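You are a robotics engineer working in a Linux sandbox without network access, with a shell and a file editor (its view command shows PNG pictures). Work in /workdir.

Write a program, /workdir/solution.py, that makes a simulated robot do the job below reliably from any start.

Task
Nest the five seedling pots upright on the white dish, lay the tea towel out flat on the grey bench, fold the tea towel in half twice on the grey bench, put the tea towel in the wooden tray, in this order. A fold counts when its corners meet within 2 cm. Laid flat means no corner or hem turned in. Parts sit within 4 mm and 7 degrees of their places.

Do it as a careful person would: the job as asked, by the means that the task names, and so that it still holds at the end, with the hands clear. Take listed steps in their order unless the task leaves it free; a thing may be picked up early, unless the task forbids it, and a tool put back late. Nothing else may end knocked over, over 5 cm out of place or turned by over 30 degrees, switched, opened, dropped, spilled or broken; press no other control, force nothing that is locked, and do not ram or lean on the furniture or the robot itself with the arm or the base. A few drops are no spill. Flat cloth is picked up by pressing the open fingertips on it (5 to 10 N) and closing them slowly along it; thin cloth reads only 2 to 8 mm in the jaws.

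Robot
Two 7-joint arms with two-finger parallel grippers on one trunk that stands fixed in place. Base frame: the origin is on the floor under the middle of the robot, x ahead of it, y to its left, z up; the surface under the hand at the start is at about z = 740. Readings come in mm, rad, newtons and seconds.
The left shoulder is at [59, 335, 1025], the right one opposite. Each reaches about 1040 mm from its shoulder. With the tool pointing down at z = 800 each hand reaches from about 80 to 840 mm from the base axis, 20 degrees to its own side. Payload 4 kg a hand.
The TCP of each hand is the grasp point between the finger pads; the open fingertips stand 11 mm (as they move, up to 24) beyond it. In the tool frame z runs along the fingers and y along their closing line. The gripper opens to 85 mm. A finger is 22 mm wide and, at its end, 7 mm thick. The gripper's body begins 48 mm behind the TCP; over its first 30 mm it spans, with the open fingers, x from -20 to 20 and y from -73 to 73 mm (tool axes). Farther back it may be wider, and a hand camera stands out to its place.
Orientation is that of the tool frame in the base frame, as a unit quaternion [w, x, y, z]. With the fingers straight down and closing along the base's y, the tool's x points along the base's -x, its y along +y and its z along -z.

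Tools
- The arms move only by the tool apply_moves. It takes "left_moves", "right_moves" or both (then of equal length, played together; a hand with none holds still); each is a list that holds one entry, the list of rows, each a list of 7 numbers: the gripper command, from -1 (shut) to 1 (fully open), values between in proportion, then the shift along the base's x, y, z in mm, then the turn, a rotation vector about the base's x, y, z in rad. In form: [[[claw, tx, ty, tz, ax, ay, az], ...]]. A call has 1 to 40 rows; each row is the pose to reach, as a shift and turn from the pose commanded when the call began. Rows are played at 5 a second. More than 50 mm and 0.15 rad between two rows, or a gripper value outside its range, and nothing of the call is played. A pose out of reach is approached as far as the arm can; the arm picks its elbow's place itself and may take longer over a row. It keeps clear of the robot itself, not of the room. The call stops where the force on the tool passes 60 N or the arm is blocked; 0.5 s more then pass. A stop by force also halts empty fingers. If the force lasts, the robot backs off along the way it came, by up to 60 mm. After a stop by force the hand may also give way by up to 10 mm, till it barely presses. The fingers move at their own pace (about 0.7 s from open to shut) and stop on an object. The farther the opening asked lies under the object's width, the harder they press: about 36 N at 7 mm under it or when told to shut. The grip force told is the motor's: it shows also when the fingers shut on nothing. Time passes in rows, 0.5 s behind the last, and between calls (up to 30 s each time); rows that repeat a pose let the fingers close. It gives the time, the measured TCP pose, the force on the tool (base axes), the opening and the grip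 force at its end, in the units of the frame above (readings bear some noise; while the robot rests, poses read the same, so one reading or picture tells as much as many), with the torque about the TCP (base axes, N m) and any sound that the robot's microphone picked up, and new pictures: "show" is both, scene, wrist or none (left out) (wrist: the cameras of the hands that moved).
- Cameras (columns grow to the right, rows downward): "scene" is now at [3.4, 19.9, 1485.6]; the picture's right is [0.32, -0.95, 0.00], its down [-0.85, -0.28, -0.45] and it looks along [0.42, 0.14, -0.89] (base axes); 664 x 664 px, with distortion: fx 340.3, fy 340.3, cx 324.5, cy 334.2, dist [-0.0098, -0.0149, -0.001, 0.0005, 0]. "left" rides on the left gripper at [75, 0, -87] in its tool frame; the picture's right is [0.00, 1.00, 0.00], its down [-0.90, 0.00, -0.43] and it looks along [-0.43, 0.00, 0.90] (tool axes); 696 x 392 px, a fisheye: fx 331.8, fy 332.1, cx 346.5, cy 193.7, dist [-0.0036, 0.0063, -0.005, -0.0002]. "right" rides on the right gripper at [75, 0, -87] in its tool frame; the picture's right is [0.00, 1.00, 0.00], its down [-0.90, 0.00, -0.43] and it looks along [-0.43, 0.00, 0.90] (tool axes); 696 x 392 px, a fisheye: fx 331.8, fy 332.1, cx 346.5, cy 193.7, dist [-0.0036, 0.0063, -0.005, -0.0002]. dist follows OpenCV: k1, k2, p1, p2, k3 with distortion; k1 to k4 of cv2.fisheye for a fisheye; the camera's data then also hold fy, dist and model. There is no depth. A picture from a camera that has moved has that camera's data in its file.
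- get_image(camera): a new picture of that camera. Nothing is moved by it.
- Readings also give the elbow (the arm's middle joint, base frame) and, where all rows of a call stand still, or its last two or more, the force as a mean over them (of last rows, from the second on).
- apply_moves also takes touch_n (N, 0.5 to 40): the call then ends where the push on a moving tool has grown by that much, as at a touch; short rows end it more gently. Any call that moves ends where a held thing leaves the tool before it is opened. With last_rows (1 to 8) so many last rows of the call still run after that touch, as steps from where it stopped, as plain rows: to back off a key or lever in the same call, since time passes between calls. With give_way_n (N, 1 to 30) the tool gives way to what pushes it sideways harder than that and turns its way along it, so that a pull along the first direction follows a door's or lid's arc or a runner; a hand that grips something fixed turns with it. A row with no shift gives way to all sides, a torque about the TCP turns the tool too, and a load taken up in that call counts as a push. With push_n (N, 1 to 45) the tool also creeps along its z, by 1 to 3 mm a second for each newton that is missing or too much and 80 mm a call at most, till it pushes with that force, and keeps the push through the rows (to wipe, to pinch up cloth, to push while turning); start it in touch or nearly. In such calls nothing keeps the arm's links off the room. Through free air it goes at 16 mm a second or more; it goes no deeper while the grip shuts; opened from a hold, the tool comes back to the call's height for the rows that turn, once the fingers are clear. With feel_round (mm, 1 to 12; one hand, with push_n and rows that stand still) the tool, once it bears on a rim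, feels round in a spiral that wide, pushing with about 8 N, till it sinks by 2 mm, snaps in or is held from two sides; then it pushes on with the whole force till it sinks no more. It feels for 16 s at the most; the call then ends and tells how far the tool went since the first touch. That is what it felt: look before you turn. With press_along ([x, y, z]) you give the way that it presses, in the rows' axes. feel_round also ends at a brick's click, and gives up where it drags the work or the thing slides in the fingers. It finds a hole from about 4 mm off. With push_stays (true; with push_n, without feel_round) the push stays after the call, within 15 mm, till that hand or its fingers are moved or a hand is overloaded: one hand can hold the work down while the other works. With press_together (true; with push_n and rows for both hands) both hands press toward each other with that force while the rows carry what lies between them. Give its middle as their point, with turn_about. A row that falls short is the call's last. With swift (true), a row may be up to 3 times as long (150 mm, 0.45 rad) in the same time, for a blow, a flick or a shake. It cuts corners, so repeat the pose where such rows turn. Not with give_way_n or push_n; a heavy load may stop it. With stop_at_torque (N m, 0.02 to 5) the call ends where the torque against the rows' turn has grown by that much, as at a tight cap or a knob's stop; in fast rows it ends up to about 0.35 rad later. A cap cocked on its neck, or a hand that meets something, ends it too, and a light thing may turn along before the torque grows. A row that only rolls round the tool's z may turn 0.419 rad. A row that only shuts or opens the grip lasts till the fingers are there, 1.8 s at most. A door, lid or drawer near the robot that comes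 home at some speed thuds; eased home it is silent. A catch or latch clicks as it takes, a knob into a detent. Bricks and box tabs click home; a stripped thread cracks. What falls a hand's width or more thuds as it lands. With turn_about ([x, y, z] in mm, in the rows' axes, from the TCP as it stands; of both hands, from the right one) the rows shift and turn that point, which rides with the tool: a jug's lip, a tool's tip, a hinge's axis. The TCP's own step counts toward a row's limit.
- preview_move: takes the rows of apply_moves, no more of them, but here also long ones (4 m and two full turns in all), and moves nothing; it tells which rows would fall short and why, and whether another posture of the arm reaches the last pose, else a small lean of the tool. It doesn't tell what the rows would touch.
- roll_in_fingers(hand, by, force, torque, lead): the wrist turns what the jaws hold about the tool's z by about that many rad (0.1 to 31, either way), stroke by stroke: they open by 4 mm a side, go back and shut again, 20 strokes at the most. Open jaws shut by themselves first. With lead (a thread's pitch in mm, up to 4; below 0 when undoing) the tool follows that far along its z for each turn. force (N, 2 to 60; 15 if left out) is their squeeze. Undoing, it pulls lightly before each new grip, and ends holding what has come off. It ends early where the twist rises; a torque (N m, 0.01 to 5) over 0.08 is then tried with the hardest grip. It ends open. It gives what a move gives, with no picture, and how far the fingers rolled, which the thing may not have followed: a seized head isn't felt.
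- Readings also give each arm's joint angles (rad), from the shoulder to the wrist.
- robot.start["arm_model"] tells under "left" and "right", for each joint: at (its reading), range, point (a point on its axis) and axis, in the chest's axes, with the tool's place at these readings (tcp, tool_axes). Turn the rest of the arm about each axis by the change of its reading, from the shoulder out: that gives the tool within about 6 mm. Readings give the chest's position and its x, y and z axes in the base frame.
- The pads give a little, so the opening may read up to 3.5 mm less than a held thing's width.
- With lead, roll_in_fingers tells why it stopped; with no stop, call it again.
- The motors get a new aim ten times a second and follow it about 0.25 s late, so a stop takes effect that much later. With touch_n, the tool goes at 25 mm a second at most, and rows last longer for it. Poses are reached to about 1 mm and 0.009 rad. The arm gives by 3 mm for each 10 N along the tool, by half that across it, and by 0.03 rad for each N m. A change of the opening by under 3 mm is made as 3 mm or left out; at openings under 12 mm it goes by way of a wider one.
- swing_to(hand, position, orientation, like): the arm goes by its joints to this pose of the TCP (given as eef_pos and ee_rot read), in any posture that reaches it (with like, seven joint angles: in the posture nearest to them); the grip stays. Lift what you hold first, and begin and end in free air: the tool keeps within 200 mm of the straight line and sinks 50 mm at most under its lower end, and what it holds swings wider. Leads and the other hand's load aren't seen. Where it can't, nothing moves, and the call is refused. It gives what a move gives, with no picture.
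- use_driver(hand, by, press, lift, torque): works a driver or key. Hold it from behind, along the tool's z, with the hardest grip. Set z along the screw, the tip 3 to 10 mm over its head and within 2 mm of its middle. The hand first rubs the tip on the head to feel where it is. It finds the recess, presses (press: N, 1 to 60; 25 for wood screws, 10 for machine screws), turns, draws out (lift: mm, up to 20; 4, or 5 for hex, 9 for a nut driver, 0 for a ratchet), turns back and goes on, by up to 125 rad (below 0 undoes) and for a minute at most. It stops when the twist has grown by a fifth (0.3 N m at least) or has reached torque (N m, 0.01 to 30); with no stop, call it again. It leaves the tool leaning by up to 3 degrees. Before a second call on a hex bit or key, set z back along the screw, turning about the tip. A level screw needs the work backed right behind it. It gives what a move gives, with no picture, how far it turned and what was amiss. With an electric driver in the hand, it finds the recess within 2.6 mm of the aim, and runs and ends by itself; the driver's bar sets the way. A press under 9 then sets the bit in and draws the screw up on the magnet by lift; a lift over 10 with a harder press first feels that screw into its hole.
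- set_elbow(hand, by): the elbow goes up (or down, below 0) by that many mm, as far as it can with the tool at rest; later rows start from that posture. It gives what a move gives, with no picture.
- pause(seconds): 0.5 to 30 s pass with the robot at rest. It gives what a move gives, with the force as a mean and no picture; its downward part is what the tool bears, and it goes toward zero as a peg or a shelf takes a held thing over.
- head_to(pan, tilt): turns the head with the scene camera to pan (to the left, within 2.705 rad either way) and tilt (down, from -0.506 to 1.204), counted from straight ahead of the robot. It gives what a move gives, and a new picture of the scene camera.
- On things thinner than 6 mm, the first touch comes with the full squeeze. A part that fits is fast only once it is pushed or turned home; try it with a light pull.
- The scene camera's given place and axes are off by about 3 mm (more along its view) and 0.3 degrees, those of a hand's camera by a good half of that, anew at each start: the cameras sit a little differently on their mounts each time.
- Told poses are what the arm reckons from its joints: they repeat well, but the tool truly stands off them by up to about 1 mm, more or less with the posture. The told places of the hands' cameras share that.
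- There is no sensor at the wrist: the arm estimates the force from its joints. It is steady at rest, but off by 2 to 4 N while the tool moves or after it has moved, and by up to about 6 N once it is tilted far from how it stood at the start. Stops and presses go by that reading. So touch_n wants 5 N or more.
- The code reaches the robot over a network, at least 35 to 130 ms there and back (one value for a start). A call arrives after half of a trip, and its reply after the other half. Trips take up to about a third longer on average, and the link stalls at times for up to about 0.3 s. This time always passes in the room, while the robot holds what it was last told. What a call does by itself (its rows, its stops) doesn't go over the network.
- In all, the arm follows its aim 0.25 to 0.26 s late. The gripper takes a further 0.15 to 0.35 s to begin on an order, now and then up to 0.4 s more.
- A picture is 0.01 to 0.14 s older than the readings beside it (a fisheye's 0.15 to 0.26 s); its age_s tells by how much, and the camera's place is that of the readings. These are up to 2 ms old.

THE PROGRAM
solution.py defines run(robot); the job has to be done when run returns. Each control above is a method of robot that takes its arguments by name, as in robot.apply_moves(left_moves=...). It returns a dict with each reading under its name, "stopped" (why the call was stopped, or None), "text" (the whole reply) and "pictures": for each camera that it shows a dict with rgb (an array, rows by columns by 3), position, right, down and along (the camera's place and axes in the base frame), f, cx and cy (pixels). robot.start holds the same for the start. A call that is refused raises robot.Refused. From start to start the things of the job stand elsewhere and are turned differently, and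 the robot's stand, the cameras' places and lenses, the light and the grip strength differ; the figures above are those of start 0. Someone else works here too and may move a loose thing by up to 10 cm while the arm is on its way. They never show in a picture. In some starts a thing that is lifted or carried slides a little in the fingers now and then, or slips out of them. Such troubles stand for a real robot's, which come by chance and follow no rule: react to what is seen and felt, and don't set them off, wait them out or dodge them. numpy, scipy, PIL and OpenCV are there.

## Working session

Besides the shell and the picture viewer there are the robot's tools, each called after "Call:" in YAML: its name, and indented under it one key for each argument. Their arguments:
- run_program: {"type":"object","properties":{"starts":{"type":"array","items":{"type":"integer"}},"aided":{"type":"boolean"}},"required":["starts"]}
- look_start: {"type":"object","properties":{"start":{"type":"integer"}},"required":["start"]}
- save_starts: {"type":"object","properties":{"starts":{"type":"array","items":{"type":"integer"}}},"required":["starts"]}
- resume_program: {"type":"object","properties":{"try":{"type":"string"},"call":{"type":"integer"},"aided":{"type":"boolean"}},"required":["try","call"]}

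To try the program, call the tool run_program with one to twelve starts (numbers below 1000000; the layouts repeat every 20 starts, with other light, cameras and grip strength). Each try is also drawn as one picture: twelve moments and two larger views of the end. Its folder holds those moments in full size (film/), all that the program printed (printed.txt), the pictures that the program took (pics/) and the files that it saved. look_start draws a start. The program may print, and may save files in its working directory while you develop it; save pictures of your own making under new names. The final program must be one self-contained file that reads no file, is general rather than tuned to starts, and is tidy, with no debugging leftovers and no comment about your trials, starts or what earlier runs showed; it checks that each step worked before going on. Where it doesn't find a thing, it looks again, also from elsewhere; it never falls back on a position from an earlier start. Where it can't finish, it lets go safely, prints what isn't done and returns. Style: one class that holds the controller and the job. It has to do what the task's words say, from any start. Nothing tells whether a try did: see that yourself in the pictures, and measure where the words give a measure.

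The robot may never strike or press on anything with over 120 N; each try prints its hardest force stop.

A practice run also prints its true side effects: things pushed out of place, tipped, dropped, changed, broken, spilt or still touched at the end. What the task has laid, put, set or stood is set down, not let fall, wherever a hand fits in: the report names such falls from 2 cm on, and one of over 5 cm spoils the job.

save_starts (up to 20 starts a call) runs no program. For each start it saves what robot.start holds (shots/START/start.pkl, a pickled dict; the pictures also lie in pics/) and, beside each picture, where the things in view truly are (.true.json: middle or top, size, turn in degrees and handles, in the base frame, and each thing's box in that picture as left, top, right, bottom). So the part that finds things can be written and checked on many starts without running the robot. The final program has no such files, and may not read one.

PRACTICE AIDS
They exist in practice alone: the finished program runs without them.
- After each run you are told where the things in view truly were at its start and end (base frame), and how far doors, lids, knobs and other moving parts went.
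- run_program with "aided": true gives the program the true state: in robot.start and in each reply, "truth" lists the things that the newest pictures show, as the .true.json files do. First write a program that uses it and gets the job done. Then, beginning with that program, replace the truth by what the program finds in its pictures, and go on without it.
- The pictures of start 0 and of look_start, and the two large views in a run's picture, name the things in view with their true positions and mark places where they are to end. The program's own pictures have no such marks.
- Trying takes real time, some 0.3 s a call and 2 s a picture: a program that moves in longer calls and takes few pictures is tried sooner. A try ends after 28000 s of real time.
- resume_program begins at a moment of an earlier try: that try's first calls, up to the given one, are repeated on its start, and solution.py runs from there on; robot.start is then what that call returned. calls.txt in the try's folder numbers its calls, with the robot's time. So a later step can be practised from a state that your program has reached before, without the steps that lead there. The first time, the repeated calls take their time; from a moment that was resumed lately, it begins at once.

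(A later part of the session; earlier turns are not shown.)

```bash
cd /workdir; sed -n 800,1200p dev/main.py; cat dev/wrap.py; cat dev/x15.py; cat dev/build.py
```

```text
        y = 1j * (min(self.dish.imag + 5, {"left": 470, "right": 360}[free]) - half)

        def both(x, z, left, right):
            return [self.reaching("left", x + y + 1j * half, z, -1.1, -1j * left),
                    self.reaching("right", x + y - 1j * half, z, np.pi / 2, 1j * right)]

        self.carry_pairs([both(540, 1130, 0.2, 0.4)], step=35, hold=2)
        self.carry_pairs([both(590, 1090, 0.2, 0.4), both(460, 1000, 0.2, 0.3), both(350, 900, 0.3, 0.2),
                          both(260, 800, 0.35, 0)], step=28)
        peak = self.place("left") + 163 - 160j
        self.go(free, pose(z=785))
        self.go(free, pose(gap=60))
        self.travel({free: [pose(self.place(free) + 50j * SIDE[free], 850), pose(z=930, gap=0)]})
        return peak

    def take_peak(self, hand, length):
        """Exchanges a hand's grip on the hanging towel for a neat one, on a corner that sticks out."""
        for attempt in range(3):
            peak = self.lay_diagonal(self.retake(hand) if attempt else length, hand)
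            self.travel({hand: [self.reaching(hand, peak - 3 - 18j, 950, 1.5 * np.pi - PEAK, 0)]}, hold=1)
            with suppress(Trouble):
                corner = find_corner(self.look(hand), peak, -1, -PEAK + np.arange(-6, 7) * 0.08, 100, 16, 0.9)
                if corner.out:
                    spot = corner.at + corner.axis * (TAIL - 26j)
                    self.pinch({hand: (spot, np.angle(-corner.axis) + np.pi / 2, 0)}, 2 * TAIL + 5)
                    if self.holds(hand):
                        return
        raise Trouble("no corner of the towel sticks out")

    def retake(self, hand):
        """Lets one hand go, lifts the towel by the other and takes its lowest corner again."""
        self.withdraw(hand)
        self.lift(OTHER[hand])
        length = self.take_lowest(OTHER[hand])
        if length < 480:
            raise Trouble("the towel does not hang open")
        return length

    def room(self):
        """From where to where the bench is free between tray and dish."""
        centre, axis, length, width = self.tray
        return centre.imag + abs(axis.imag) * length / 2 + abs(axis.real) * width / 2, self.dish.imag - DISH_RADIUS

    def lane(self):
        return 1j * (np.mean(self.room()) - 5)

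    def hang(self):
        """Lifts the towel by two corners of a hem and draws that hem straight; gives half the hands' distance."""
        y = self.lane()
        self.carry({hand: [pose(z=self.height(hand) + 90)] for hand in HANDS}, step=30)
        self.carry_pairs([self.pair(450 + y - 20j, 125, 1030, 0.1), self.pair(540 + y, 125, 1290, 1.0)], step=35)
        wide = self.pair(540 + y, 175, 1290, 1.0)
        self.move({hand: [end] for hand, end in zip(HANDS, wide)}, step=5, touch_n=5)
        return abs(self.place("left") - self.place("right")) / 2 - 5

    def spread(self):
        """Lays the hanging towel down toward the robot, its free hem trailing."""
        half, y = self.hang(), self.lane()
        self.carry_pairs([self.pair(730 + y, half, 1290, 1.25)], step=22, hold=3)
        way = [(720, 1225, 1.2), (615, 1168, 0.9), (450, 1030, 0.4), (310, 870, 0), (self.edge + 25, 765, 0)]
        self.carry_pairs([self.pair(x + y, half, z, lean) for x, z, lean in way], step=22)
        self.move({hand: [pose(gap=60)] for hand in HANDS})
        self.travel({hand: [pose(self.place(hand) - 10, 790), pose(z=850)] for hand in HANDS}, step=20)
        if any(map(self.twisted, HANDS)):
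            self.park(*HANDS)
        self.unwind("right", -0.3)

    def slide(self, starts, middle):
        """Slides the towel under the shut fingertips, till they are side by side about a middle."""
        self.press({hand: (starts[hand], 0, 0) for hand in HANDS}, 0, push=6)
        half = abs(starts["left"] - starts["right"]) / 2 + 1
        goals = {hand: middle + 1j * SIDE[hand] * half for hand in HANDS}
        self.move({hand: [pose(at, lean=self.lean_for(hand, at, BENCH, unit(at - SHOULDER[hand])))] for hand, at in goals.items()},
                  step=10, push_n=6)
        self.travel({hand: [pose(z=800)] for hand in HANDS}, step=20)

    def view_sides(self, x, z):
        """Pictures of the towel's two long edges, each with the place where that edge is expected."""
        places = {hand: x + self.lane() + 135j * SIDE[hand] for hand in HANDS}
        self.travel({hand: [self.rise(hand, 890), self.over(hand, at, z, INWARD[hand], 85)] for hand, at in places.items()}, hold=1)
        return {hand: (self.look(hand), at) for hand, at in places.items()}

    def smooth(self):
        """Lets the near hem fall open over the bench's edge, then draws the towel back by its far hem."""
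        y = self.lane()
        self.slide({hand: self.edge + 145 + y + 105j * SIDE[hand] for hand in HANDS}, self.edge + 25 + y)
        corners = {}
        for hand, (pic, guess) in self.view_sides(self.edge + 310, 900).items():
            with suppress(Trouble):
                corners[hand] = find_corner(pic, guess, SIDE[hand], np.pi + np.arange(-6, 7) * 0.07, 120)
        if not corners:
            raise Trouble("the towel's far hem does not show")
        hem = max(HEM[corner.white] for corner in corners.values())
        starts = {hand: at + axis * (HEM[white] - hem + 18 + 62j * SIDE[hand]) for hand, (at, axis, white, _) in corners.items()}
        if len(starts) < 2 or not side_by_side(starts["left"], starts["right"], WIDTH - 124):
            hand = max(starts, key=lambda hand: (corners[hand].out, SIDE[hand] * (starts[hand] - y).imag))
            starts[hand] += 20j * SIDE[hand]
            starts[OTHER[hand]] = starts[hand] - 175j * SIDE[hand]
            y += 40j * SIDE[hand]
        self.slide(starts, self.edge + 24 + LENGTH - 18 + y)

    def find_hems(self):
        """The corners of the far hem and of the near one."""
        views = self.view_sides(self.edge + 18 + LENGTH / 2, 960)
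        return [{hand: find_corner(pic, middle + way * 220, way * SIDE[hand], np.angle(-way) + np.arange(-7, 8) * 0.06, 100)
                 for hand, (pic, middle) in views.items()} for way in (1, -1)]

    def flatten(self):
        self.take_peak("left", self.take_diagonal())
        self.take_peak("right", self.retake("right"))
        self.spread()
        self.smooth()
        hems = self.find_hems()
        if not lies_flat(*hems):
            raise Trouble("the towel does not lie flat")
        return hems

    # Folding

    def fold_once(self, hems):
        """Lifts the towel by the middles of its long edges and lays it down doubled; gives the crease's middle."""
        far, near = ({hand: corner.at for hand, corner in hem.items()} for hem in hems)
        axis = unit(sum(far.values()) - sum(near.values()))
        middle = np.mean([*far.values(), *near.values()])
        half = abs(far["left"] + near["left"] - far["right"] - near["right"]) / 4 - 22
        shy = np.clip((95 + middle.imag + half - self.dish.imag) / 130, 0, 0.3)
        self.pinch({hand: (middle + 1j * SIDE[hand] * half * axis, INWARD[hand] + np.angle(axis), 1j * axis * shy * (hand == "left"))
                    for hand in HANDS}, 50)
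        low, high = self.room()
        y = 1j * min(max(230, low + WIDTH / 2 + 15), high - WIDTH / 2 - 18)
        self.carry({hand: [pose(z=BENCH + 100)] for hand in HANDS}, step=20)
        self.carry_pairs([self.pair(at, half, z, shy=shy) for at, z in ((middle, 1010), (540 + y, 1050))], step=25)
        self.carry_pairs([self.pair(540 + y, half, 1050, slope=slope, shy=shy) for slope in SWAY], step=25, hold=2)
        self.carry_pairs([self.pair(690 + y, half, 990, 0.6, shy=shy)], step=25, hold=3)
        way = [(660, 970, 0.6), (570, 952, 0.5), (470, 920, 0.3), (330, 770, 0.1), (305, 750, 0.1)]
        self.carry_pairs([self.pair(x + y, half, z, lean, shy=shy) for x, z, lean in way], step=20)
        self.move({hand: [pose(gap=40)] for hand in HANDS})
        self.travel({hand: [pose(self.place(hand) - 10, 790), pose(z=850)] for hand in HANDS}, step=25)
        return 290 + y

    def check(self, good, complaint):
        if not good:
            raise Trouble(complaint)

    def survey_half(self, crease, white):
        """Checks the first fold; gives the places for both hands on the line midway between the long edges."""
        self.travel({hand: [self.rise(hand, 900), self.over(hand, crease + 150 + 205j * SIDE[hand], 915, INWARD[hand], 85)]
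                     for hand in HANDS}, hold=1)
        reach = {}
        for hand in HANDS:
            pic, side = self.look(hand), SIDE[hand]
            edge = crease + 0.5j * side * WIDTH
            first = edge + FOLDED_LENGTH - HEM[white]
            window = (-30, 200, *sorted((-30 * side, 70 * side)))
            end, _, quality = find_stripes(pic, level(BENCH + 5), 5, side * WIDTH, window, first - 85 - 20j * side, 24,
                                           np.pi + np.arange(-3, 4) * 0.04)
            self.check(quality > 0.7 and abs((end - first).real) < 7, "the first fold is not in the middle")
            reach[hand] = stripe_reach(pic, BENCH + 4, edge, 1, 1j * side)
        self.check(abs(reach["left"] + reach["right"] - 7).max() < 12, "the corners of the first fold do not meet")
        near, far = 0.5j * (reach["left"] - reach["right"])
        return {"left": crease + FOLDED_LENGTH - 28 + far, "right": crease + 24 + near}

    def in_line(self, middle, half, z, axis, lean=0):
        """Poses of both hands on a line that points away from the robot, the left hand farther off.

        The right hand does not lean back under the left arm.
        """
        leans = {"left": 1j * lean - 0.1, "right": 1j * max(lean, 0) + 0.1}
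        return [self.reaching(hand, middle + SIDE[hand] * half * axis, z, np.angle(axis), axis * leans[hand]) for hand in HANDS]

    def enter_line(self, places, axis, gap, lean=0):
        """Brings the hands over two places, one behind the other; gives the spots at which to press."""
        self.unwind("left", -0.3)
        self.travel({"right": [self.rise("right", 900), pose(places["right"] - 220j + 20, 900, np.angle(axis), 0.1 * axis, gap)],
                     "left": [self.rise("left", 900), pose(places["left"] + 20 * axis, 900, np.angle(axis), -0.1 * axis, gap)]})
        return {hand: (at, np.angle(axis), axis * (1j * lean - 0.1 * SIDE[hand])) for hand, at in places.items()}

    def leave_line(self, way):
        """Lifts the open hands off the cloth and takes them apart; the right one stays near."""
        states = {hand: self.state(hand) for hand in HANDS}
        self.travel({hand: [pose(at + way, 800), self.reaching(hand, at + way, 880, yaw, lean)]
                     for hand, (at, _, yaw, lean, _) in states.items()}, step=25)
        self.travel({"right": [pose(self.place("right") - 180j + 20)], "left": [pose(z=930)]})
        self.travel({"left": [pose(self.place("left") + 200j + 30)]})
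        self.park("left")

    PUSH, LEAN = 9.0, 1.0

    def fold_again(self, places):
        """Lifts the doubled towel by its middle line and lays it down beside the tray; gives its middle and axis."""
        middle, span = (places["left"] + places["right"]) / 2, places["left"] - places["right"]
        axis, half = unit(span), abs(span) / 2
        self.pinch(self.enter_line(places, axis, 80), 80, self.PUSH, layers=2)
        for _ in range(2):
            if self.opening("left") > 7.1:
                self.move({"left": [pose(gap=80)]}, push_n=self.PUSH)
                self.bear_down(["left"], self.PUSH)
                self.move({"left": [pose(gap=0)]}, push_n=self.PUSH)
        L = self.LEAN
        lift = [self.in_line(middle + 1j * y, half, z, axis, L * lean) for y, z, lean in ((0, 790, 0), (10, 860, 0.45), (20, 915, 0.8))]
        centre, along, _, width = self.tray
        axis = heading(0.65 * np.angle(along))
        end = centre + 1j * along * (width / 2 + 12) + 90j * axis
        self.carry_pairs([*lift, self.in_line(end + 225j * axis, half, 902, axis, L)], step=20, hold=4)
        way = [(205, 880, L), (140, 865, L), (85, 842, min(L, 0.85)), (20, 775, 0.55), (0, 757, 0.5)]
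        self.carry_pairs([self.in_line(end + 1j * axis * y, half, z, axis, lean) for y, z, lean in way], step=16)
        self.move({hand: [pose(gap=30)] for hand in HANDS})
        self.travel({hand: [pose(self.place(hand) - 45j * axis)] for hand in HANDS}, step=12)
        self.leave_line(-5j)
        return end + 50j * axis, axis

    def survey_quarter(self, middle, axis, white, z):
        """Checks the twice folded towel; gives the middle of its crease and its long axis."""
        view = self.over("right", middle + axis * (30 + 5j), 950, np.angle(1j * axis), 85, 0.25j * axis)
        self.travel({"right": [self.rise("right", 900), view]}, hold=1)
        pic = self.look("right")
        window = (-30, 225, -20, FOLDED_WIDTH + 20)
        guess = middle + axis * (FOLDED_LENGTH / 2 - HEM[white] - 97.5)
        end, back, quality = find_stripes(pic, level(z), 5, FOLDED_WIDTH, window, guess, 45, np.angle(-axis) + np.arange(-4, 5) * 0.05)
        self.check(quality > 0.65, "the towel's top layer is out of shape")
        axis = -back
        start = end + back * (FOLDED_LENGTH - HEM[white] + 0.5j * FOLDED_WIDTH)
        left, right = (stripe_reach(pic, z - 4, start + 0.5j * way * FOLDED_WIDTH * axis, axis, 1j * way * axis) for way in (1, -1))
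        self.check(abs(left + right - 2).max() < 12, "the corners of the second fold do not meet")
        near, far = start - 1j * axis * (FOLDED_WIDTH / 2 + right) + axis * np.array([30, FOLDED_LENGTH - 55])
        axis = unit(far - near)
        return near + axis * (FOLDED_LENGTH / 2 - 30), axis

    def stroke(self, crease, axis):
        """Holds the crease down with the right hand and strokes the top layer smooth with the left, at both ends."""
        yaw, leans = np.angle(axis), {"left": (-0.2 - 0.42j) * axis, "right": 0.45j * axis}

        def at(hand, x, y, z):
            return self.over(hand, crease + axis * complex(x, y), z, yaw, 0, leans[hand])

        self.travel({"right": [at("right", -88, -30, 880)], "left": [at("left", -88, 200, 880)]})
        for x in (-88, 96):
            self.travel({hand: [at(hand, x, y, z) for z in (800, BENCH + 18)] for hand, y in (("right", 20), ("left", 64))})
            self.bear_down(HANDS, 6)
            self.move({"right": [pose()]}, hold=4, push_n=20, push_stays=True)
            self.go("left", pose(self.place("left") + 75j * axis), step=10, push_n=5)
            self.travel({"left": [pose(z=800)]}, step=20)
            self.travel({"right": [pose(z=800)]}, step=20)
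        self.travel({"left": [at("left", 96, 200, 930)]})
        self.park("left")

    def square_up(self, crease, axis):
        """Slides the towel across the tray, till the side of the tray lines its open edges up."""
        centre, along, *_ = self.tray
        at = crease + axis * (45 + 32j)
        way = along * 1j * (-50 - ((crease + 96 * axis - centre) / along).imag)
        self.travel({"right": [self.over("right", at, z, np.angle(1j * axis), 85) for z in (820, BENCH + 12)]})
        self.bear_down(["right"], 8)
        self.go("right", pose(self.place("right") + way), step=6, push_n=8)
        self.travel({"right": [pose(z=800)]}, step=20)

    def stow(self, crease, axis):
        """Takes the folded towel by its crease and draws it over the rim into the tray.

        One finger of each hand holds the cloth down, and the other sweeps the crease up to it.
        """
        gap, push, half = 64, 14, 96
        at = crease + 1j * axis * (gap - 9)
        self.press(self.enter_line({hand: at + axis * (half * SIDE[hand] - 0.5j * gap) for hand in HANDS}, axis, gap, 0.07), gap, push, 2)
        gaps = [*range(gap - 11, 8, -11), 0]
        self.move({hand: [pose(self.place(hand) + 0.5j * axis * (gap - now), gap=now) for now in gaps] for hand in HANDS}, hold=3, push_n=push)
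        centre, along, *_ = self.tray
        way = [(160, 795, -0.3), (60, 795, -0.3), (10, 778, -0.2), (-25, 761, -0.05), (-45, 757, 0)]
        self.carry_pairs([self.in_line(centre + 1j * along * y, half, z, along, lean) for y, z, lean in way], step=10, hold=2)
        self.move({hand: [pose(self.place(hand) - 0.5j * along * gap, gap=gap) for gap in (14, 24, 34, 44, 54)] for hand in HANDS}, hold=3)
        self.leave_line(0)

    # The whole job

    def let_go(self):
        """Sets down whatever cloth is held and takes the hands clear."""
        self.now = self.robot.pause(seconds=0.5)
        holding = [hand for hand in HANDS if self.gap[hand] < 1 and self.holds(hand) and self.height(hand) > BENCH + 60]
        holder = max(holding, key=self.height, default=None)
        others = sorted(set(HANDS) - {holder}, key=lambda hand: -SIDE[hand] * self.place(hand).imag)
        with suppress(Trouble):
            self.move({hand: [pose(gap=70)] for hand in others})
        for hand in others:
            self.withdraw(hand)
        if holder:
            with suppress(Trouble):
                y, yaw = self.lane(), INWARD[holder] / 2
                self.hoist(holder, max(self.height(holder), 1400))
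                self.travel({holder: [pose(FOOT + y), self.reaching(holder, 520 + y, 1150, yaw, 0.6 * heading(yaw)),
                                      self.over(holder, 480 + y, 950, yaw), self.over(holder, 400 + y, 785, yaw)]}, step=30)
            self.withdraw(holder)

    def withdraw(self, hand):
        for _ in range(3):
            with suppress(Trouble):
                self.go(hand, pose(gap=85))
                return self.park(hand)

    def fold_and_stow(self):
        self.locate_tray()
        hems = self.flatten()
        white = hems[0]["left"].white
        folded = self.fold_again(self.survey_half(self.fold_once(hems), white))
        folded = self.survey_quarter(*folded, white, BENCH + 11)
        self.park(*HANDS)
        self.locate_tray()
        self.stow(*folded)
        self.survey_quarter(*self.tray[:2], white, BENCH + 17)

    def handle_towel(self):
        for _ in range(20):
            try:
                return self.fold_and_stow()
            except Trouble as trouble:
                print("Starting the towel again:", trouble)
                self.let_go()
        raise Trouble("the towel could not be folded")

    def work(self):
        self.park(*HANDS)
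        self.nest_pots()
        self.park("left")
        self.handle_towel()
        self.park(*HANDS)


def run(robot):
    Job(robot).work()


# ---------------------------------------------------------------- development harness
import inspect, json, pickle, time, traceback

LAYOUTS = @LAYOUTS@
T0 = time.time()
LOG = open("log.txt", "w")


def rnd(v):
    if isinstance(v, (tuple, list)):
        return "(" + ", ".join(rnd(x) for x in v) + ")"
    if isinstance(v, np.ndarray):
        return rnd(v.tolist()) if v.ndim else rnd(v.item())
    if isinstance(v, complex):
        return f"{v.real:.1f}{v.imag:+.1f}j" if abs(v) > 1.01 or v == 0 else f"<{np.degrees(np.angle(v)):.1f}"
    if isinstance(v, (float, np.floating)):
        return f"{v:.2f}" if abs(v) < 10 else f"{v:.1f}"
    return str(v)[:60]


def log(*a):
    print(*a, file=LOG, flush=True)


def traced(f):
    def g(*a, **k):
        out = f(*a, **k)
        log("     ", f.__name__, "->", rnd(out))
        return out
    return g


for _n in @TRACED@:
    if _n in globals():
        globals()[_n] = traced(globals()[_n])


def where():
    skip = ("where", "play", "move", "go", "travel", "carry", "carry_pairs", "look", "g", "<dictcomp>", "<listcomp>", "<genexpr>", "overview", "pinch", "<lambda>", "press", "press_in_line")
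    f = inspect.currentframe()
    while f.f_code.co_name in skip:
        f = f.f_back
    return f"{f.f_code.co_name}_{f.f_lineno}"


class Counter:
    def __init__(self, robot):
        self.robot, self.start, self.Refused, self.n = robot, robot.start, robot.Refused, 0

    def __getattr__(self, name):
        def call(**k):
            self.n += 1
            return getattr(self.robot, name)(**k)
        return call


def staged(name):
    def g(self, *a):
        log(f"== {name}{rnd(a)[:40]} after call {self.robot.n}")
        return getattr(Job, name)(self, *a)
    return g


class Dev(Job):
    def __init__(self, robot):
        super().__init__(Counter(robot))
        self.layout = LAYOUTS[min(LAYOUTS, key=lambda k: abs(np.array(k) - robot.start["left_eef_pos"][:2]).sum())]
        self.shots, self.calls, self.truth = 0, 0, []

    def play(self, rows, options):
        try:
            ok = super().play(rows, options)
        except Trouble as t:
            log("TROUBLE", where(), t, self.now.get("stopped"))
            raise
        s = self.now
        log(f"{s['time_s']:.0f}s/{time.time()-T0:.0f} {where()}", *[
            f"| {h[0]} {rnd(self.place(h))} z{self.height(h):.1f} F{s[h+'_contact_force']} gap {s[h+'_finger_gap']} gf {s[h+'_finger_force']:.0f} J{np.round(s[h+'_joint angles'],1).tolist()}".replace(", ", ",")
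            + (f" MISS {self.miss({h: rows[-1][h]}):.0f}" if self.miss({h: rows[-1][h]}) > 8 and not options else "")
            for h in rows[0]], ("STOP " + s["stopped"][:90]) if s["stopped"] else "")
        return ok

    def look(self, camera):
        r = self.robot.get_image(camera=camera)
        pic = r["pictures"][camera]
        self.shots += 1
        self.truth = r.get("truth") or []
        name = f"s{self.shots:03d}_{where()}_{camera}"
        keep = {k: v for k, v in self.now.items() if k not in ("pictures", "text", "arm_model", "truth")}
        pickle.dump({"pic": pic, "truth": self.truth, "state": keep}, open(name + ".pkl", "wb"))
        t = [t for t in self.truth if t["name"] == "tea towel"]
        if t:
            self.own = np.array(t[0]["own_corners"])
        log("   ", name, *([np.array(t[0]["own_corners"]).astype(int).tolist(), "open", t[0].get("lies_open")] if t and "pot" not in name else []))
        return with_layers(pic)

@EXTRA@

for _n in @STAGES@:
    if hasattr(Job, _n) and _n not in vars(Dev):
        setattr(Dev, _n, staged(_n))
RESUME = @RESUME@


def run(robot):
    job = Dev(robot)
    try:
        key = min(RESUME, key=lambda k: abs(np.array(k) - [*robot.start["left_eef_pos"], *robot.start["right_eef_pos"]]).sum()) if RESUME and robot.start["time_s"] > 0 else None
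        if key:
            name, args, state, job.robot.n = pickle.loads(RESUME[key])
            vars(job).update(state)
            log("resumed at", name, job.robot.n, "time", robot.start["time_s"])
            job.resumed(name, args)
        else:
            job.work()
    except Exception:
        log(traceback.format_exc())
        print(traceback.format_exc()[-300:])
        job.look("scene")
    ORDER = [0, 2, 3, 4, 9, 10, 12, 13, 14, 17, 1, 8, 5, 11, 15, 19, 6, 7, 16, 18]
    index = property(lambda s: s.ORDER.index(s.layout) + s.folds)
    folds = 0
    watch = DRY = False
    LAST = 660

    def c(self):
        return self.own[:, 0] + 1j * self.own[:, 1]

    def nest_pots(self):
        self.locate_dish()

    def stow(self, *a):
        log("== stow")
        Job.stow(self, *a)

    def check(self, good, complaint):
        f = __import__("sys")._getframe(1).f_locals
        log("CHECK", good, complaint, *[f"{k} {rnd(list(f[k].values()) if isinstance(f[k], dict) else f[k])}" for k in ("quality", "end", "first", "reach", "left", "right") if k in f])

    def let_go(self):
        log("== let_go", traceback.format_exc().splitlines()[-1])
        self.watch, self.order = False, []
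        Job.let_go(self)
        if self.now["time_s"] > self.LAST:
            raise RuntimeError("enough")

    def fold_and_stow(self):
        Job.fold_and_stow(self)
        if not self.DRY:
            raise Trouble("done")

    def fold_once(self, hems):
        log("== fold_once")
        self.watch = True
        self.folds += 1
        return Job.fold_once(self, hems)

    def survey_half(self, crease, white):
        log("== survey_half")
        places = Job.survey_half(self, crease, white)
        c = self.c()
        top, bottom = (sorted(k, key=lambda i: c[i].imag) for k in (([1, 2], [0, 3]) if white else ([0, 3], [1, 2])))
        self.order = [top[1], bottom[1], bottom[0], top[0]]
        top, bottom = list(c[top]), list(c[bottom])
        log("RES1", white, rnd(np.array(top) - bottom), "top", rnd(top), "pinch off", rnd(places["left"].imag - c.imag.mean()))
        if abs(np.array(top) - bottom).max() > 40:
            raise Trouble("bad first fold")
        return places

    def pinch(self, spots, gap, push=9.0, layers=1):
        if layers == 1:
            return Job.pinch(self, spots, gap, push, layers)
        before = self.c()[self.order]
        Job.pinch(self, spots, gap, push, layers)
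        self.look("left")
        log("SHUT2", gap, self.opening("left"), self.opening("right"), "moved", rnd(self.c()[self.order] - before))

    def res(self, tag, look="scene"):
        if look:
            self.look(look)
        c = self.c()[self.order]
        if tag.startswith("RES"):
            self.c0 = c[0]
        log(tag, "spread", rnd(abs(c[:, None] - c).max()), rnd(np.round((c - c[0]) / self.axis)[1:]), "z", self.own[self.order, 2].astype(int),
            "top moved", rnd(np.round((c[0] - self.c0) / self.axis)))
        return abs(c[:, None] - c).max()

    PUSH = property(lambda s: (9.0, 15.0)[s.index // 2 % 2])
    LEAN = property(lambda s: (1.0, 0.7)[s.index % 2])

    def carry_pairs(self, pairs, **k):
        Job.carry_pairs(self, pairs, **k)
        if k.get("hold") == 4:
            self.look("scene")
            c = self.c()[self.order]
            log("HANG lean", self.LEAN, "push", self.PUSH, self.opening("left"), self.opening("right"), rnd(c[1:] - c[0]), self.own[self.order, 2].astype(int))

    def survey_quarter(self, middle, axis, white, z):
        stage = "RES2" if z < 755 else "RES3"
        log("== survey_quarter", stage)
        out = Job.survey_quarter(self, middle, axis, white, z)
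        self.axis = axis
        if self.res(stage, None) > 90 and not self.DRY:
            raise Trouble("bad second fold")
        act = self.stroke if stage == "RES2" else self.square_up
        if stage == "RES2":
            log("crease off", rnd((out[0] - middle) / axis), rnd(out[1] / axis))
            out = middle + axis * (4 - 90j), axis
        act(*out)
        out = Job.survey_quarter(self, middle, axis, white, z)
        if self.res(stage + " " + act.__name__, None) > 45 and not self.DRY:
            raise Trouble("bad second fold")
        return out
import sys,pickle
# build.py extra.py [stage files...]
L={tuple(pickle.load(open(f'/workdir/shots/{s}/start.pkl','rb'))['left_eef_pos'][:2]):s for s in range(20)}
extra=open('/workdir/dev/'+sys.argv[1]).read() if len(sys.argv)>1 else ''
R={}
for f in sys.argv[2:]:
    b=open(f,'rb').read(); R[pickle.loads(b)[2]['key']]=b
w=open('/workdir/dev/wrap.py').read().replace('@LAYOUTS@',repr(L)).replace('@EXTRA@',extra).replace('@RESUME@',repr(R))
w=w.replace('@TRACED@',repr(['fit_lying_pot','find_stripes','find_corner','lowest_tip','find_edge','find_tray']))
w=w.replace('@STAGES@',repr(['nest_pots','grab_heap','take_lowest','lay_diagonal','take_peak','spread','smooth','find_hems','fold_once','fold_again','stow','let_go']))
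src=open('/workdir/dev/main.py').read()+w
compile(src,'s','exec'); open('/workdir/solution.py','w').write(src)
```

```bash
cd /workdir; for r in 026 027; do for d in runs/${r}_*; do grep -hE "^(RES|SHUT2|HANG)" $d/log.txt 2>/dev/null | sed "s|^|$(basename $d | cut -c1-12) |" | sed -E 's/ top \(.*pinch off/ off/; s/ moved \(.*//; s/ top moved.*//; s/\.0([+-])/\1/g; s/\.0j/j/g' | cut -c1-130; done; done; ls runs | tail -5; ls runs/$(ls runs | tail -1) | head
```

```text
026_start120 RES1 True (2+5j, -1+3j) off 2.00
026_start120 SHUT2 80 6.7 4.5
026_start120 RES2 spread 64.8 (-25+57j, -22+61j, -23+54j) z [751 759 744 741]
026_start121 RES1 True (1-5j, -5-21j) off 5.22
026_start121 SHUT2 80 4.4 4.1
026_start121 RES2 spread 35.4 (-0+13j, 30+19j, 33+13j) z [746 745 747 741]
026_start121 RES2 iron spread 35.4 (-3+12j, 25+24j, 29+20j) z [746 745 747 741]
026_start122 RES1 True (2-7j, -1-5j) off 1.00
026_start122 SHUT2 80 4.5 4.5
026_start122 RES2 spread 72.7 (-20+27j, 45+6j, 48+2j) z [745 745 747 741]
026_start123 RES1 False (6-44j, 70-33j) off -10.2
026_start123 RES1 True (1+4j, 2+3j) off -0.25
026_start123 SHUT2 80 6.4 4.9
026_start123 RES2 spread 12.5 (-2-0j, -2+8j, 1-4j) z [751 746 744 741]
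026_start123 RES2 iron spread 11.4 (-3-2j, -4+6j, 1-4j) z [751 745 743 741]
026_start123 RES3 spread 28.5 (-6+13j, 4+28j, 2+28j) z [758 752 753 747]
026_start123 RES3 iron spread 27.5 (-6+14j, 5+27j, 4+26j) z [761 752 753 747]
026_start123 RES3 sweep spread 30.7 (19-13j, 31-1j, 29-1j) z [754 752 753 747]
026_start124 RES1 False (3+2j, 2+0j) off 0.00
026_start124 SHUT2 80 4.8 4.4
026_start124 RES2 spread 9.22 (-2+4j, -1+6j, -1-3j) z [750 748 746 741]
026_start124 RES2 iron spread 9.00 (-1+1j, -2+3j, 0-6j) z [748 747 745 741]
026_start124 RES3 spread 30.1 (-1-2j, -2-1j, -11+27j) z [755 754 751 747]
026_start124 RES3 iron spread 3.16 (-2-1j, -3-0j, -3-0j) z [752 751 749 747]
026_start124 RES3 sweep spread 8.60 (-2-1j, -3-2j, -8+2j) z [760 756 753 759]
026_start124 RES1 True (1+2j, -3+1j) off 0.25
026_start124 SHUT2 80 4.4 4.1
026_start124 RES2 spread 20.1 (-1+4j, 3+11j, 5-9j) z [753 748 745 745]
026_start124 RES2 sweep spread 18.8 (-2+3j, -2+10j, 9-5j) z [752 746 742 744]
026_start128 RES1 True (1-7j, 2-6j) off -1.10
026_start128 SHUT2 80 4.4 4.1
026_start128 RES2 spread 24.0 (4+24j, 8+22j, 11+19j) z [747 745 744 741]
026_start128 RES2 iron spread 23.8 (-2+24j, 2+22j, 7+20j) z [747 745 744 741]
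026_start128 RES3 spread 16.1 (-4+16j, 2+15j, 5+14j) z [752 751 750 747]
026_start128 RES3 iron spread 9.22 (-1+5j, 4+5j, 8+5j) z [761 750 749 747]
026_start128 RES3 sweep spread 15.7 (9-1j, 13+4j, 15+3j) z [764 751 748 747]
026_start129 RES1 True (3-6j, 2-7j) off -0.75
026_start129 SHUT2 80 6.4 5.6
026_start129 RES2 spread 14.0 (-3+14j, -1+8j, 3+8j) z [751 749 749 741]
026_start129 RES2 iron spread 13.6 (-6+12j, -3+7j, 2+7j) z [750 749 748 741]
026_start129 RES3 spread 18.6 (-2+18j, 1+14j, 7+17j) z [756 755 755 747]
026_start129 RES3 iron spread 13.9 (2+10j, 4+8j, 10+9j) z [754 755 754 747]
026_start129 RES3 sweep spread 21.3 (8-11j, 11-12j, 17-13j) z [778 761 761 755]
026_start129 RES1 True (5+0j, 23+9j) off 2.25
026_start129 SHUT2 80 6.8 6.8
026_start129 RES2 spread 21.5 (-20+7j, -6+15j, -6+11j) z [752 754 743 741]
026_start129 RES2 sweep spread 22.1 (-22-5j, -14+9j, -12+6j) z [752 754 743 741]
026_start129 RES3 spread 26.3 (-20+10j, 5+14j, 7+12j) z [758 760 750 747]
026_start129 RES3 sweep spread 18.4 (-10+5j, 7+4j, 8+5j) z [764 760 750 748]
026_start129 RES3 iron spread 26.9 (2-17j, 16-18j, 19-19j) z [767 760 766 758]
026_start130 RES1 False (1+3j, 5+4j) off 5.25
026_start130 SHUT2 80 4.3 4.0
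026_start130 RES2 spread 26.1 (-16+19j, -12+18j, -3-4j) z [749 745 741 741]
026_start130 RES2 iron spread 26.9 (-19+16j, -15+16j, -2-5j) z [749 746 741 741]
026_start130 RES3 spread 40.6 (-25+32j, -23+33j, -10+16j) z [752 753 747 747]
026_start130 RES3 iron spread 26.6 (-24+10j, -22+11j, -13+11j) z [760 754 747 747]
026_start130 RES3 sweep spread 22.1 (-22+3j, -19+4j, -10+4j) z [756 753 747 747]
026_start132 RES1 False (<180.0, 2-3j) off -1.25
026_start132 SHUT2 80 4.4 4.4
026_start132 RES2 spread 28.6 (-14+25j, -7+15j, -8+12j) z [751 749 742 741]
026_start132 RES2 iron spread 29.0 (-18+22j, -11+14j, -10+10j) z [750 748 742 741]
026_start132 RES3 spread 60.2 (-37+48j, -24+31j, -21+30j) z [752 757 748 747]
026_start132 RES1 True (-1-12j, 3-7j) off -0.75
026_start132 SHUT2 80 12.7 3.6
026_start132 RES2 spread 176.8 (-68+45j, -139-110j, 13-20j) z [741 741 741 741]
026_start133 RES1 True (1-11j, 1-8j) off -2.75
026_start133 SHUT2 80 4.0 5.6
026_start133 RES2 spread 15.6 (3+12j, -8+14j, -2+14j) z [759 752 749 743]
026_start133 RES2 sweep spread 15.2 (-2+11j, -13+8j, -7+9j) z [760 753 749 743]
026_start133 RES3 spread 32.4 (-2+17j, -19+26j, -10+31j) z [762 753 758 749]
026_start133 RES3 sweep spread 33.1 (23-23j, 16-19j, 24-19j) z [770 765 751 747]
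026_start133 RES3 iron spread 42.2 (29-31j, 24-30j, 30-29j) z [769 770 750 747]
026_start134 RES1 True (1-7j, 2-8j) off 1.23
026_start134 SHUT2 80 4.0 4.0
026_start134 RES2 spread 17.0 (2+15j, -6+16j, -1+10j) z [751 747 744 741]
026_start134 RES2 iron spread 16.8 (-1+15j, -9+14j, -4+9j) z [751 747 744 741]
026_start134 RES3 spread 11.3 (7-1j, 6-3j, 11-4j) z [754 754 752 747]
026_start134 RES3 iron spread 9.85 (7-0j, 5+0j, 10+0j) z [753 752 750 747]
026_start134 RES3 sweep spread 12.1 (8+0j, 5+0j, 12+0j) z [754 750 748 747]
026_start137 RES1 True (1-6j, 1-6j) off 1.00
026_start137 SHUT2 80 4.3 5.1
026_start137 RES2 spread 38.3 (-3+11j, 33+10j, 35+7j) z [747 744 749 741]
026_start137 RES2 sweep spread 39.4 (-9+8j, 22+25j, 27+25j) z [747 744 748 741]
026_start137 RES1 True (3+3j, -3+2j) off 0.75
026_start137 SHUT2 80 5.9 5.1
026_start137 RES2 spread 51.6 (-1+7j, -31+41j, -3-1j) z [747 744 742 741]
027_start140 RES1 True (0-3j, 1-6j) off -0.25
027_start140 SHUT2 80 4.4 4.4
027_start140 HANG lean 1.0 push 15.0 4.0 4.0 (10-30j, -2-48j, 2-69j) [799 778 753 756]
027_start140 RES2 spread 25.5 (-1+18j, -9+24j, -6+19j) z [746 745 744 741]
027_start140 RES1 False (1-6j, 1-7j) off -1.75
027_start140 SHUT2 80 8.4 6.0
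027_start140 HANG lean 0.7 push 15.0 4.4 4.4 (1-7j, 21-35j, 28-46j) [764 741 772 774]
027_start140 RES2 spread 51.6 (-2+19j, 14-22j, 20-27j) z [752 744 751 741]
027_start140 RES2 stroke spread 49.6 (-2+12j, 15-26j, 22-31j) z [752 744 751 741]
027_start141 RES1 True (3-8j, 3-7j) off -1.36
027_start141 SHUT2 80 8.4 4.8
027_start141 HANG lean 1.0 push 9.0 4.4 4.4 (2-1j, 14-24j, 27-22j) [770 764 800 800]
027_start141 RES2 spread 55.5 (2+5j, 15-43j, 22-47j) z [744 742 743 741]
027_start141 RES2 stroke spread 64.4 (13-7j, 25-54j, 33-55j) z [742 742 743 741]
027_start142 RES1 True (2-8j, 3-4j) off -0.50
027_start142 SHUT2 80 5.6 6.8
027_start142 HANG lean 1.0 push 9.0 4.4 4.4 (1-18j, 0-27j, 8-43j) [779 757 761 757]
027_start142 RES2 spread 20.6 (-4+20j, -7+12j, -3+12j) z [754 751 748 741]
027_start142 RES2 stroke spread 14.3 (-3+13j, -4-0j, <-90.0) z [754 751 749 741]
027_start143 RES1 True (2+2j, 17+18j) off 4.00
027_start143 SHUT2 80 5.0 6.3
027_start143 HANG lean 0.7 push 9.0 4.3 4.3 (-10-31j, -8-35j, -7-43j) [767 774 755 756]
027_start143 RES2 spread 27.6 (-23-15j, -18+2j, -22-6j) z [757 745 742 741]
027_start144 RES1 True (3-6j, 2-4j) off -1.50
027_start144 SHUT2 80 4.0 4.4
027_start144 HANG lean 0.7 push 9.0 3.6 4.4 (-9+8j, -17-2j, -1-19j) [767 741 741 759]
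027_start144 RES2 spread 35.4 (-8+20j, -10+13j, 5-13j) z [743 746 741 745]
027_start144 RES2 stroke spread 35.3 (-7+16j, -6+11j, 15-12j) z [744 744 741 745]
027_start144 RES3 spread 26.3 (-3+17j, -3+15j, 11-5j) z [751 752 747 751]
027_start144 RES3 square_up spread 14.1 (0-3j, 1-4j, 13-6j) z [773 750 747 751]
027_start148 RES1 True (2-3j, -1-6j) off 2.41
027_start148 SHUT2 80 4.3 6.0
027_start148 HANG lean 1.0 push 9.0 4.1 4.1 (-3-23j, 46-25j, 50-28j) [773 748 760 757]
027_start148 RES2 spread 56.1 (-6+17j, 43-0j, 46-3j) z [749 741 742 741]
027_start148 RES2 stroke spread 57.9 (-11+18j, 34-8j, 39-12j) z [751 741 741 741]
027_start149 RES1 True (1-7j, 2-8j) off -0.25
027_start149 SHUT2 80 6.5 4.0
027_start149 HANG lean 0.7 push 9.0 5.2 4.0 (-3-1j, 0-4j, 0-27j) [772 756 758 757]
027_start149 RES2 spread 11.0 (1+8j, 1+4j, 2-3j) z [747 745 743 741]
027_start150 RES1 True (4-6j, 0-6j) off 2.00
027_start150 SHUT2 80 5.9 6.3
027_start150 HANG lean 1.0 push 15.0 4.4 3.7 (-2-12j, 17-12j, 24-28j) [772 755 755 753]
027_start150 RES2 spread 23.7 (-0+15j, 18+11j, 21+10j) z [751 748 747 743]
027_start150 RES2 stroke spread 20.6 (-3+14j, 12+8j, 15+5j) z [751 748 746 742]
027_start150 RES3 spread 19.4 (-5+17j, 8+16j, 12+15j) z [757 754 752 750]
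027_start150 RES3 square_up spread 17.0 (-3+11j, 9+10j, 13+11j) z [757 754 751 750]
027_start150 RES1 False (2-5j, 3-4j) off -0.75
027_start150 SHUT2 80 6.7 4.4
027_start150 HANG lean 0.7 push 15.0 3.7 4.1 (-2-8j, -4-32j, -1-51j) [773 757 750 753]
027_start150 RES2 spread 14.6 (-3+14j, -7+12j, -1+3j) z [748 746 743 741]
027_start150 RES2 stroke spread 14.1 (-6+12j, -7+9j, 3+2j) z [749 746 744 741]
027_start150 RES3 spread 21.1 (-2+13j, -2+12j, 15+1j) z [754 753 751 749]
027_start150 RES3 square_up spread 20.2 (-2+8j, -2+8j, 16-0j) z [753 752 750 747]
027_start152 RES1 True (1-6j, 2-7j) off -2.25
027_start152 SHUT2 80 10.0 4.0
027_start152 HANG lean 1.0 push 15.0 4.4 4.0 (4-8j, 7-52j, 9-65j) [776 768 781 779]
027_start152 RES2 spread 22.4 (3+4j, 7-13j, 11-18j) z [745 743 741 741]
027_start152 RES2 stroke spread 28.0 (6-4j, 9-20j, 13-25j) z [742 742 741 741]
027_start152 RES3 spread 26.2 (-4+6j, 9-17j, 7+1j) z [752 748 749 747]
027_start152 RES3 square_up spread 17.8 (-3+1j, 9-13j, 6-0j) z [763 748 749 747]
027_start153 RES1 True (-1-8j, 1-6j) off -1.00
027_start153 SHUT2 80 4.3 4.7
027_start153 HANG lean 1.0 push 9.0 3.9 3.9 (-11-32j, 2-21j, 11-40j) [773 741 762 758]
027_start153 RES2 spread 44.0 (-19+37j, -2+3j, 3-2j) z [750 741 750 741]
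027_start153 RES2 stroke spread 43.6 (-27+30j, -4+3j, 3-2j) z [749 741 749 741]
027_start153 RES3 spread 41.4 (-15+35j, 0-3j, 2+7j) z [757 747 754 747]
027_start153 RES3 square_up spread 16.8 (-11+4j, 3-5j, 4+4j) z [756 748 754 748]
027_start153 RES1 False (2-10j, -1-12j) off -1.00
027_start153 SHUT2 80 14.8 3.9
027_start153 HANG lean 0.7 push 9.0 3.9 3.9 (-3-9j, 1-18j, 11-22j) [770 741 761 757]
027_start153 RES2 spread 29.7 (-5+24j, 1-2j, 7-3j) z [751 743 743 741]
027_start153 RES2 stroke spread 33.8 (-9+18j, 10-7j, 15-6j) z [750 745 743 741]
027_start153 RES3 spread 26.0 (-3+20j, 6+11j, 8+25j) z [758 756 749 749]
027_start153 RES3 square_up spread 21.2 (-3+20j, 6+11j, 9+19j) z [759 757 751 751]
027_start154 RES1 True (0-8j, 2-9j) off -0.39
027_start154 SHUT2 80 6.5 5.7
027_start154 HANG lean 1.0 push 15.0 3.9 3.1 (5+0j, -5-23j, -3-27j) [767 753 757 752]
027_start154 RES2 spread 11.2 (8+8j, 4+5j, 6+1j) z [747 745 742 741]
027_start154 RES2 stroke spread 13.0 (1+13j, -1+9j, 1+6j) z [749 746 742 741]
027_start150
027_start152
027_start153
027_start154
027_start157
calls.txt
film
film.png
log.txt
pics
printed.txt
s001_locate_dish_528_scene.pkl
s002_locate_dish_531_left.pkl
s003_locate_dish_541_left.pkl
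s004_locate_dish_541_left.pkl
```

```bash
cd /workdir; cat dev/t_d.py; ls dev; grep -B3 -A22 "== fold_once" runs/027_start142/log.txt | cut -c1-230 | head -50
```

```text
import sys,re,ast,glob,numpy as np
rows=[]
for d in sorted(glob.glob('runs/02[0-9]_start*')+glob.glob('runs/019_start*')):
    try: L=open(d+'/log.txt').read().splitlines()
    except: continue
    flat=None; pin=''
    for i,l in enumerate(L):
        m=re.match(r'\s+s\d+_(\w+) (\[\[.*\]\]) open',l)
        if m and 'view_sides' in m.group(1): flat=np.array(ast.literal_eval(m.group(2)))
        if l.startswith('== fold_once'): f0=flat; k=i
        if l.startswith('RES1'):
            z=f0[:,0]+1j*f0[:,1]; hand=np.sign(((z[1]-z[0]).conjugate()*(z[3]-z[0])).imag)
            ax=(z[1]+z[2]-z[0]-z[3]); ax*=np.sign(ax.real); hem=(z[3]-z[0]+z[2]-z[1]); hem*=np.sign(hem.imag)
            shear=np.degrees(np.angle(hem/ax/1j))
            gaps=[re.findall(r'gap ([\d.]+) gf (\d+)',x) for x in L[k:i] if 'fold_once' in x and 'gap' in x]
            r2=next((x for x in L[i:] if x.startswith(('RES2','== let_go'))),'')
            r3=next((x for x in L[i:] if x.startswith(('RES3','== let_go'))),'')
            sp=lambda r:(re.findall(r'spread ([\d.]+)',r)+['-'])[0]
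            g2=re.findall(r'^RES2 (\d+)',r2)
            print(d[5:].replace('_start',' '),int(hand),'W' if 'True' in l else 'B',re.search(r'\(.*?\)',l).group(0),'ang %.1f shear %.1f'%(np.degrees(np.angle(ax)),shear),l.split('pinch off')[-1][:6],gaps[4] if len(gaps)>4 else '',g2,sp(r2),sp(r3))
base.py
both.py
build.py
col.py
corner_sheet.py
crop.py
dry.py
e1.py
e2.py
e3.py
e4.py
e5.py
e6.py
e7.py
e8.py
edges.py
flat_sheet.py
folds.py
fset.py
geo.py
hang.py
joints.py
lanes.py
main.py
main_v1.py
main_v10.py
main_v2.py
main_v3.py
main_v4.py
main_v5.py
main_v6.py
main_v7.py
main_v8.py
main_v9.py
meas.py
ortho.py
peak_sheet.py
pset.py
qfeat.py
qset.py
quarter_sheet.py
qview.py
seq.sh
sheet.py
short.py
space.py
t_blue.py
t_blue2.py
t_blue3.py
t_cls.py
t_cls2.py
t_cls3.py
t_cls4.py
t_d.py
t_diff.py
t_dish.py
t_grad.py
t_half.py
t_held.py
t_hem.py
t_ik.py
t_len.py
t_peak.py
t_peak2.py
t_pots.py
t_pull.py
t_self.py
t_set.py
t_tip.py
t_tip2.py
t_white.py
wrap.py
x1.py
x10.py
x11.py
x12.py
x13.py
x14.py
x15.py
x2.py
x3.py
x4.py
x5.py
x6.py
x7.py
x8.py
x9.py
      find_corner -> (198.7+374.4j, <1.3, False, True)
      find_stripes -> (205.0+33.6j, <-0.7, 1.00)
      find_corner -> (198.5+33.7j, <-0.7, False, True)
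== fold_once
261s/566 fold_once_926 | l 448.0+355.1j z746.0 F[1.7,0.9,0.5] gap 50.0 gf 0 J[-0.0,0.6,0.1,2.1,-0.1,0.5,1.8] | r 446.3+53.6j z745.3 F[-1.7,1.1,-0.8] gap 50.4 gf 0 J[0.7,0.9,-0.1,1.5,0.1,0.8,0.7] 
262s/568 bear_down_671 | l 447.4+354.7j z738.8 F[1.5,-0.3,3.1] gap 50.0 gf 0 J[-0.0,0.7,0.1,2.1,-0.1,0.4,1.8] | r 447.1+53.8j z738.2 F[-2.1,0.6,6.6] gap 51.2 gf 1 J[0.7,0.9,-0.1,1.5,0.1,0.8,0.7] 
264s/571 bear_down_671 | l 447.8+354.7j z738.4 F[0.5,-0.4,9.6] gap 50.8 gf 2 J[-0.0,0.7,0.1,2.1,-0.1,0.4,1.8] | r 447.8+54.0j z736.5 F[-0.6,0.8,8.8] gap 58.4 gf 5 J[0.7,0.9,-0.1,1.5,0.1,0.8,0.7] 
270s/585 fold_once_926 | l 447.9+355.1j z741.7 F[1.8,0.4,9.0] gap 2.8 gf 6 J[-0.0,0.6,0.1,2.1,-0.1,0.4,1.7] | r 448.0+55.2j z741.6 F[-2.3,2.1,8.7] gap 2.8 gf 9 J[0.7,0.9,-0.1,1.5,0.1,0.8,0.7] 
271s/589 fold_once_930 | l 447.6+355.2j z836.6 F[0.8,0.0,0.0] gap 2.8 gf 6 J[0.0,0.4,0.1,2.0,-0.1,0.7,1.7] | r 446.2+53.3j z834.2 F[-1.1,2.4,-1.3] gap 2.8 gf 9 J[0.7,0.7,-0.1,1.4,0.1,1.0,0.7] 
274s/597 fold_once_931 | l 539.6+380.7j z1049.2 F[-0.6,0.1,0.3] gap 2.8 gf 6 J[-0.0,0.4,0.2,1.2,-0.1,1.5,1.7] | r 540.6+79.3j z1050.2 F[-2.0,2.9,-0.1] gap 2.8 gf 10 J[0.7,0.8,-0.1,0.6,0.1,1.6,0.8] 
278s/608 fold_once_932 | l 539.8+379.8j z1050.4 F[1.3,0.7,-0.1] gap 2.8 gf 6 J[-0.0,0.4,0.1,1.2,-0.0,1.5,1.7] | r 540.4+79.8j z1049.8 F[-1.0,1.1,-0.9] gap 2.8 gf 9 J[0.7,0.8,-0.1,0.7,0.1,1.6,0.8] 
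281s/617 fold_once_933 | l 690.4+381.3j z989.8 F[0.2,-0.1,-0.1] gap 2.8 gf 6 J[-0.1,0.4,0.1,1.6,-0.2,0.5,1.8] | r 689.0+79.2j z990.1 F[-1.3,2.6,0.3] gap 2.8 gf 9 J[0.8,0.8,0.1,1.0,0.4,1.0,0.7] 
287s/636 fold_once_935 | l 304.0+379.6j z749.9 F[2.9,1.3,1.3] gap 2.8 gf 6 J[-0.2,0.5,0.0,2.4,-0.2,0.2,2.0] | r 305.6+79.2j z749.7 F[-0.6,1.0,0.7] gap 2.8 gf 9 J[1.1,0.7,-0.0,1.8,0.2,0.6,0.3] 
288s/639 fold_once_936 | l 305.0+380.1j z750.4 F[1.5,-0.5,0.0] gap 39.6 gf 0 J[-0.2,0.5,0.0,2.4,-0.2,0.2,2.0] | r 305.4+80.2j z749.5 F[0.6,0.7,0.5] gap 39.6 gf 0 J[1.1,0.7,-0.0,1.8,0.2,0.6,0.3] 
290s/640 fold_once_937 | l 294.6+380.2j z850.0 F[1.4,0.9,0.0] gap 39.6 gf 0 J[-0.2,0.2,0.1,2.3,-0.1,0.7,1.9] | r 295.3+79.7j z851.4 F[-0.1,1.2,-0.7] gap 39.6 gf 0 J[1.1,0.5,-0.1,1.7,0.2,0.8,0.3] 
== survey_half
292s/643 survey_half_946 | l 440.0+434.6j z914.5 F[1.3,-0.3,-0.3] gap 85.2 gf 0 J[-0.1,0.3,0.2,1.8,-0.1,1.0,1.9] | r 440.3+25.1j z913.9 F[-1.6,2.2,1.6] gap 85.2 gf 0 J[0.7,0.6,-0.1,1.4,0.0,1.2,0.8] 
    s027_survey_half_950_left [[532, 406, 741], [535, 402, 746], [535, 54, 745], [533, 62, 741]] open 0.51
      find_stripes -> (494.3+402.3j, <-178.8, 0.95)
CHECK True the first fold is not in the middle quality 0.95 end 494.3+402.3j first 491.3+400.0j reach ()
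    s028_survey_half_950_right [[532, 406, 741], [535, 402, 746], [535, 54, 745], [533, 62, 741]] open 0.51
      find_stripes -> (491.0+54.5j, <178.5, 1.00)
CHECK True the first fold is not in the middle quality 1.00 end 491.0+54.5j first 491.3+60.0j reach ((1.50, 5.50))
CHECK True the corners of the first fold do not meet quality 1.00 end 491.0+54.5j first 491.3+60.0j reach ((1.50, 5.50), (2.50, 4.50))
RES1 True (2.0-8.0j, 3.0-4.0j) top (535.0+54.0j, 535.0+402.0j) pinch off -0.50
== fold_again({'left': np.complex128(506+230.5j), 'ri after call 134
```

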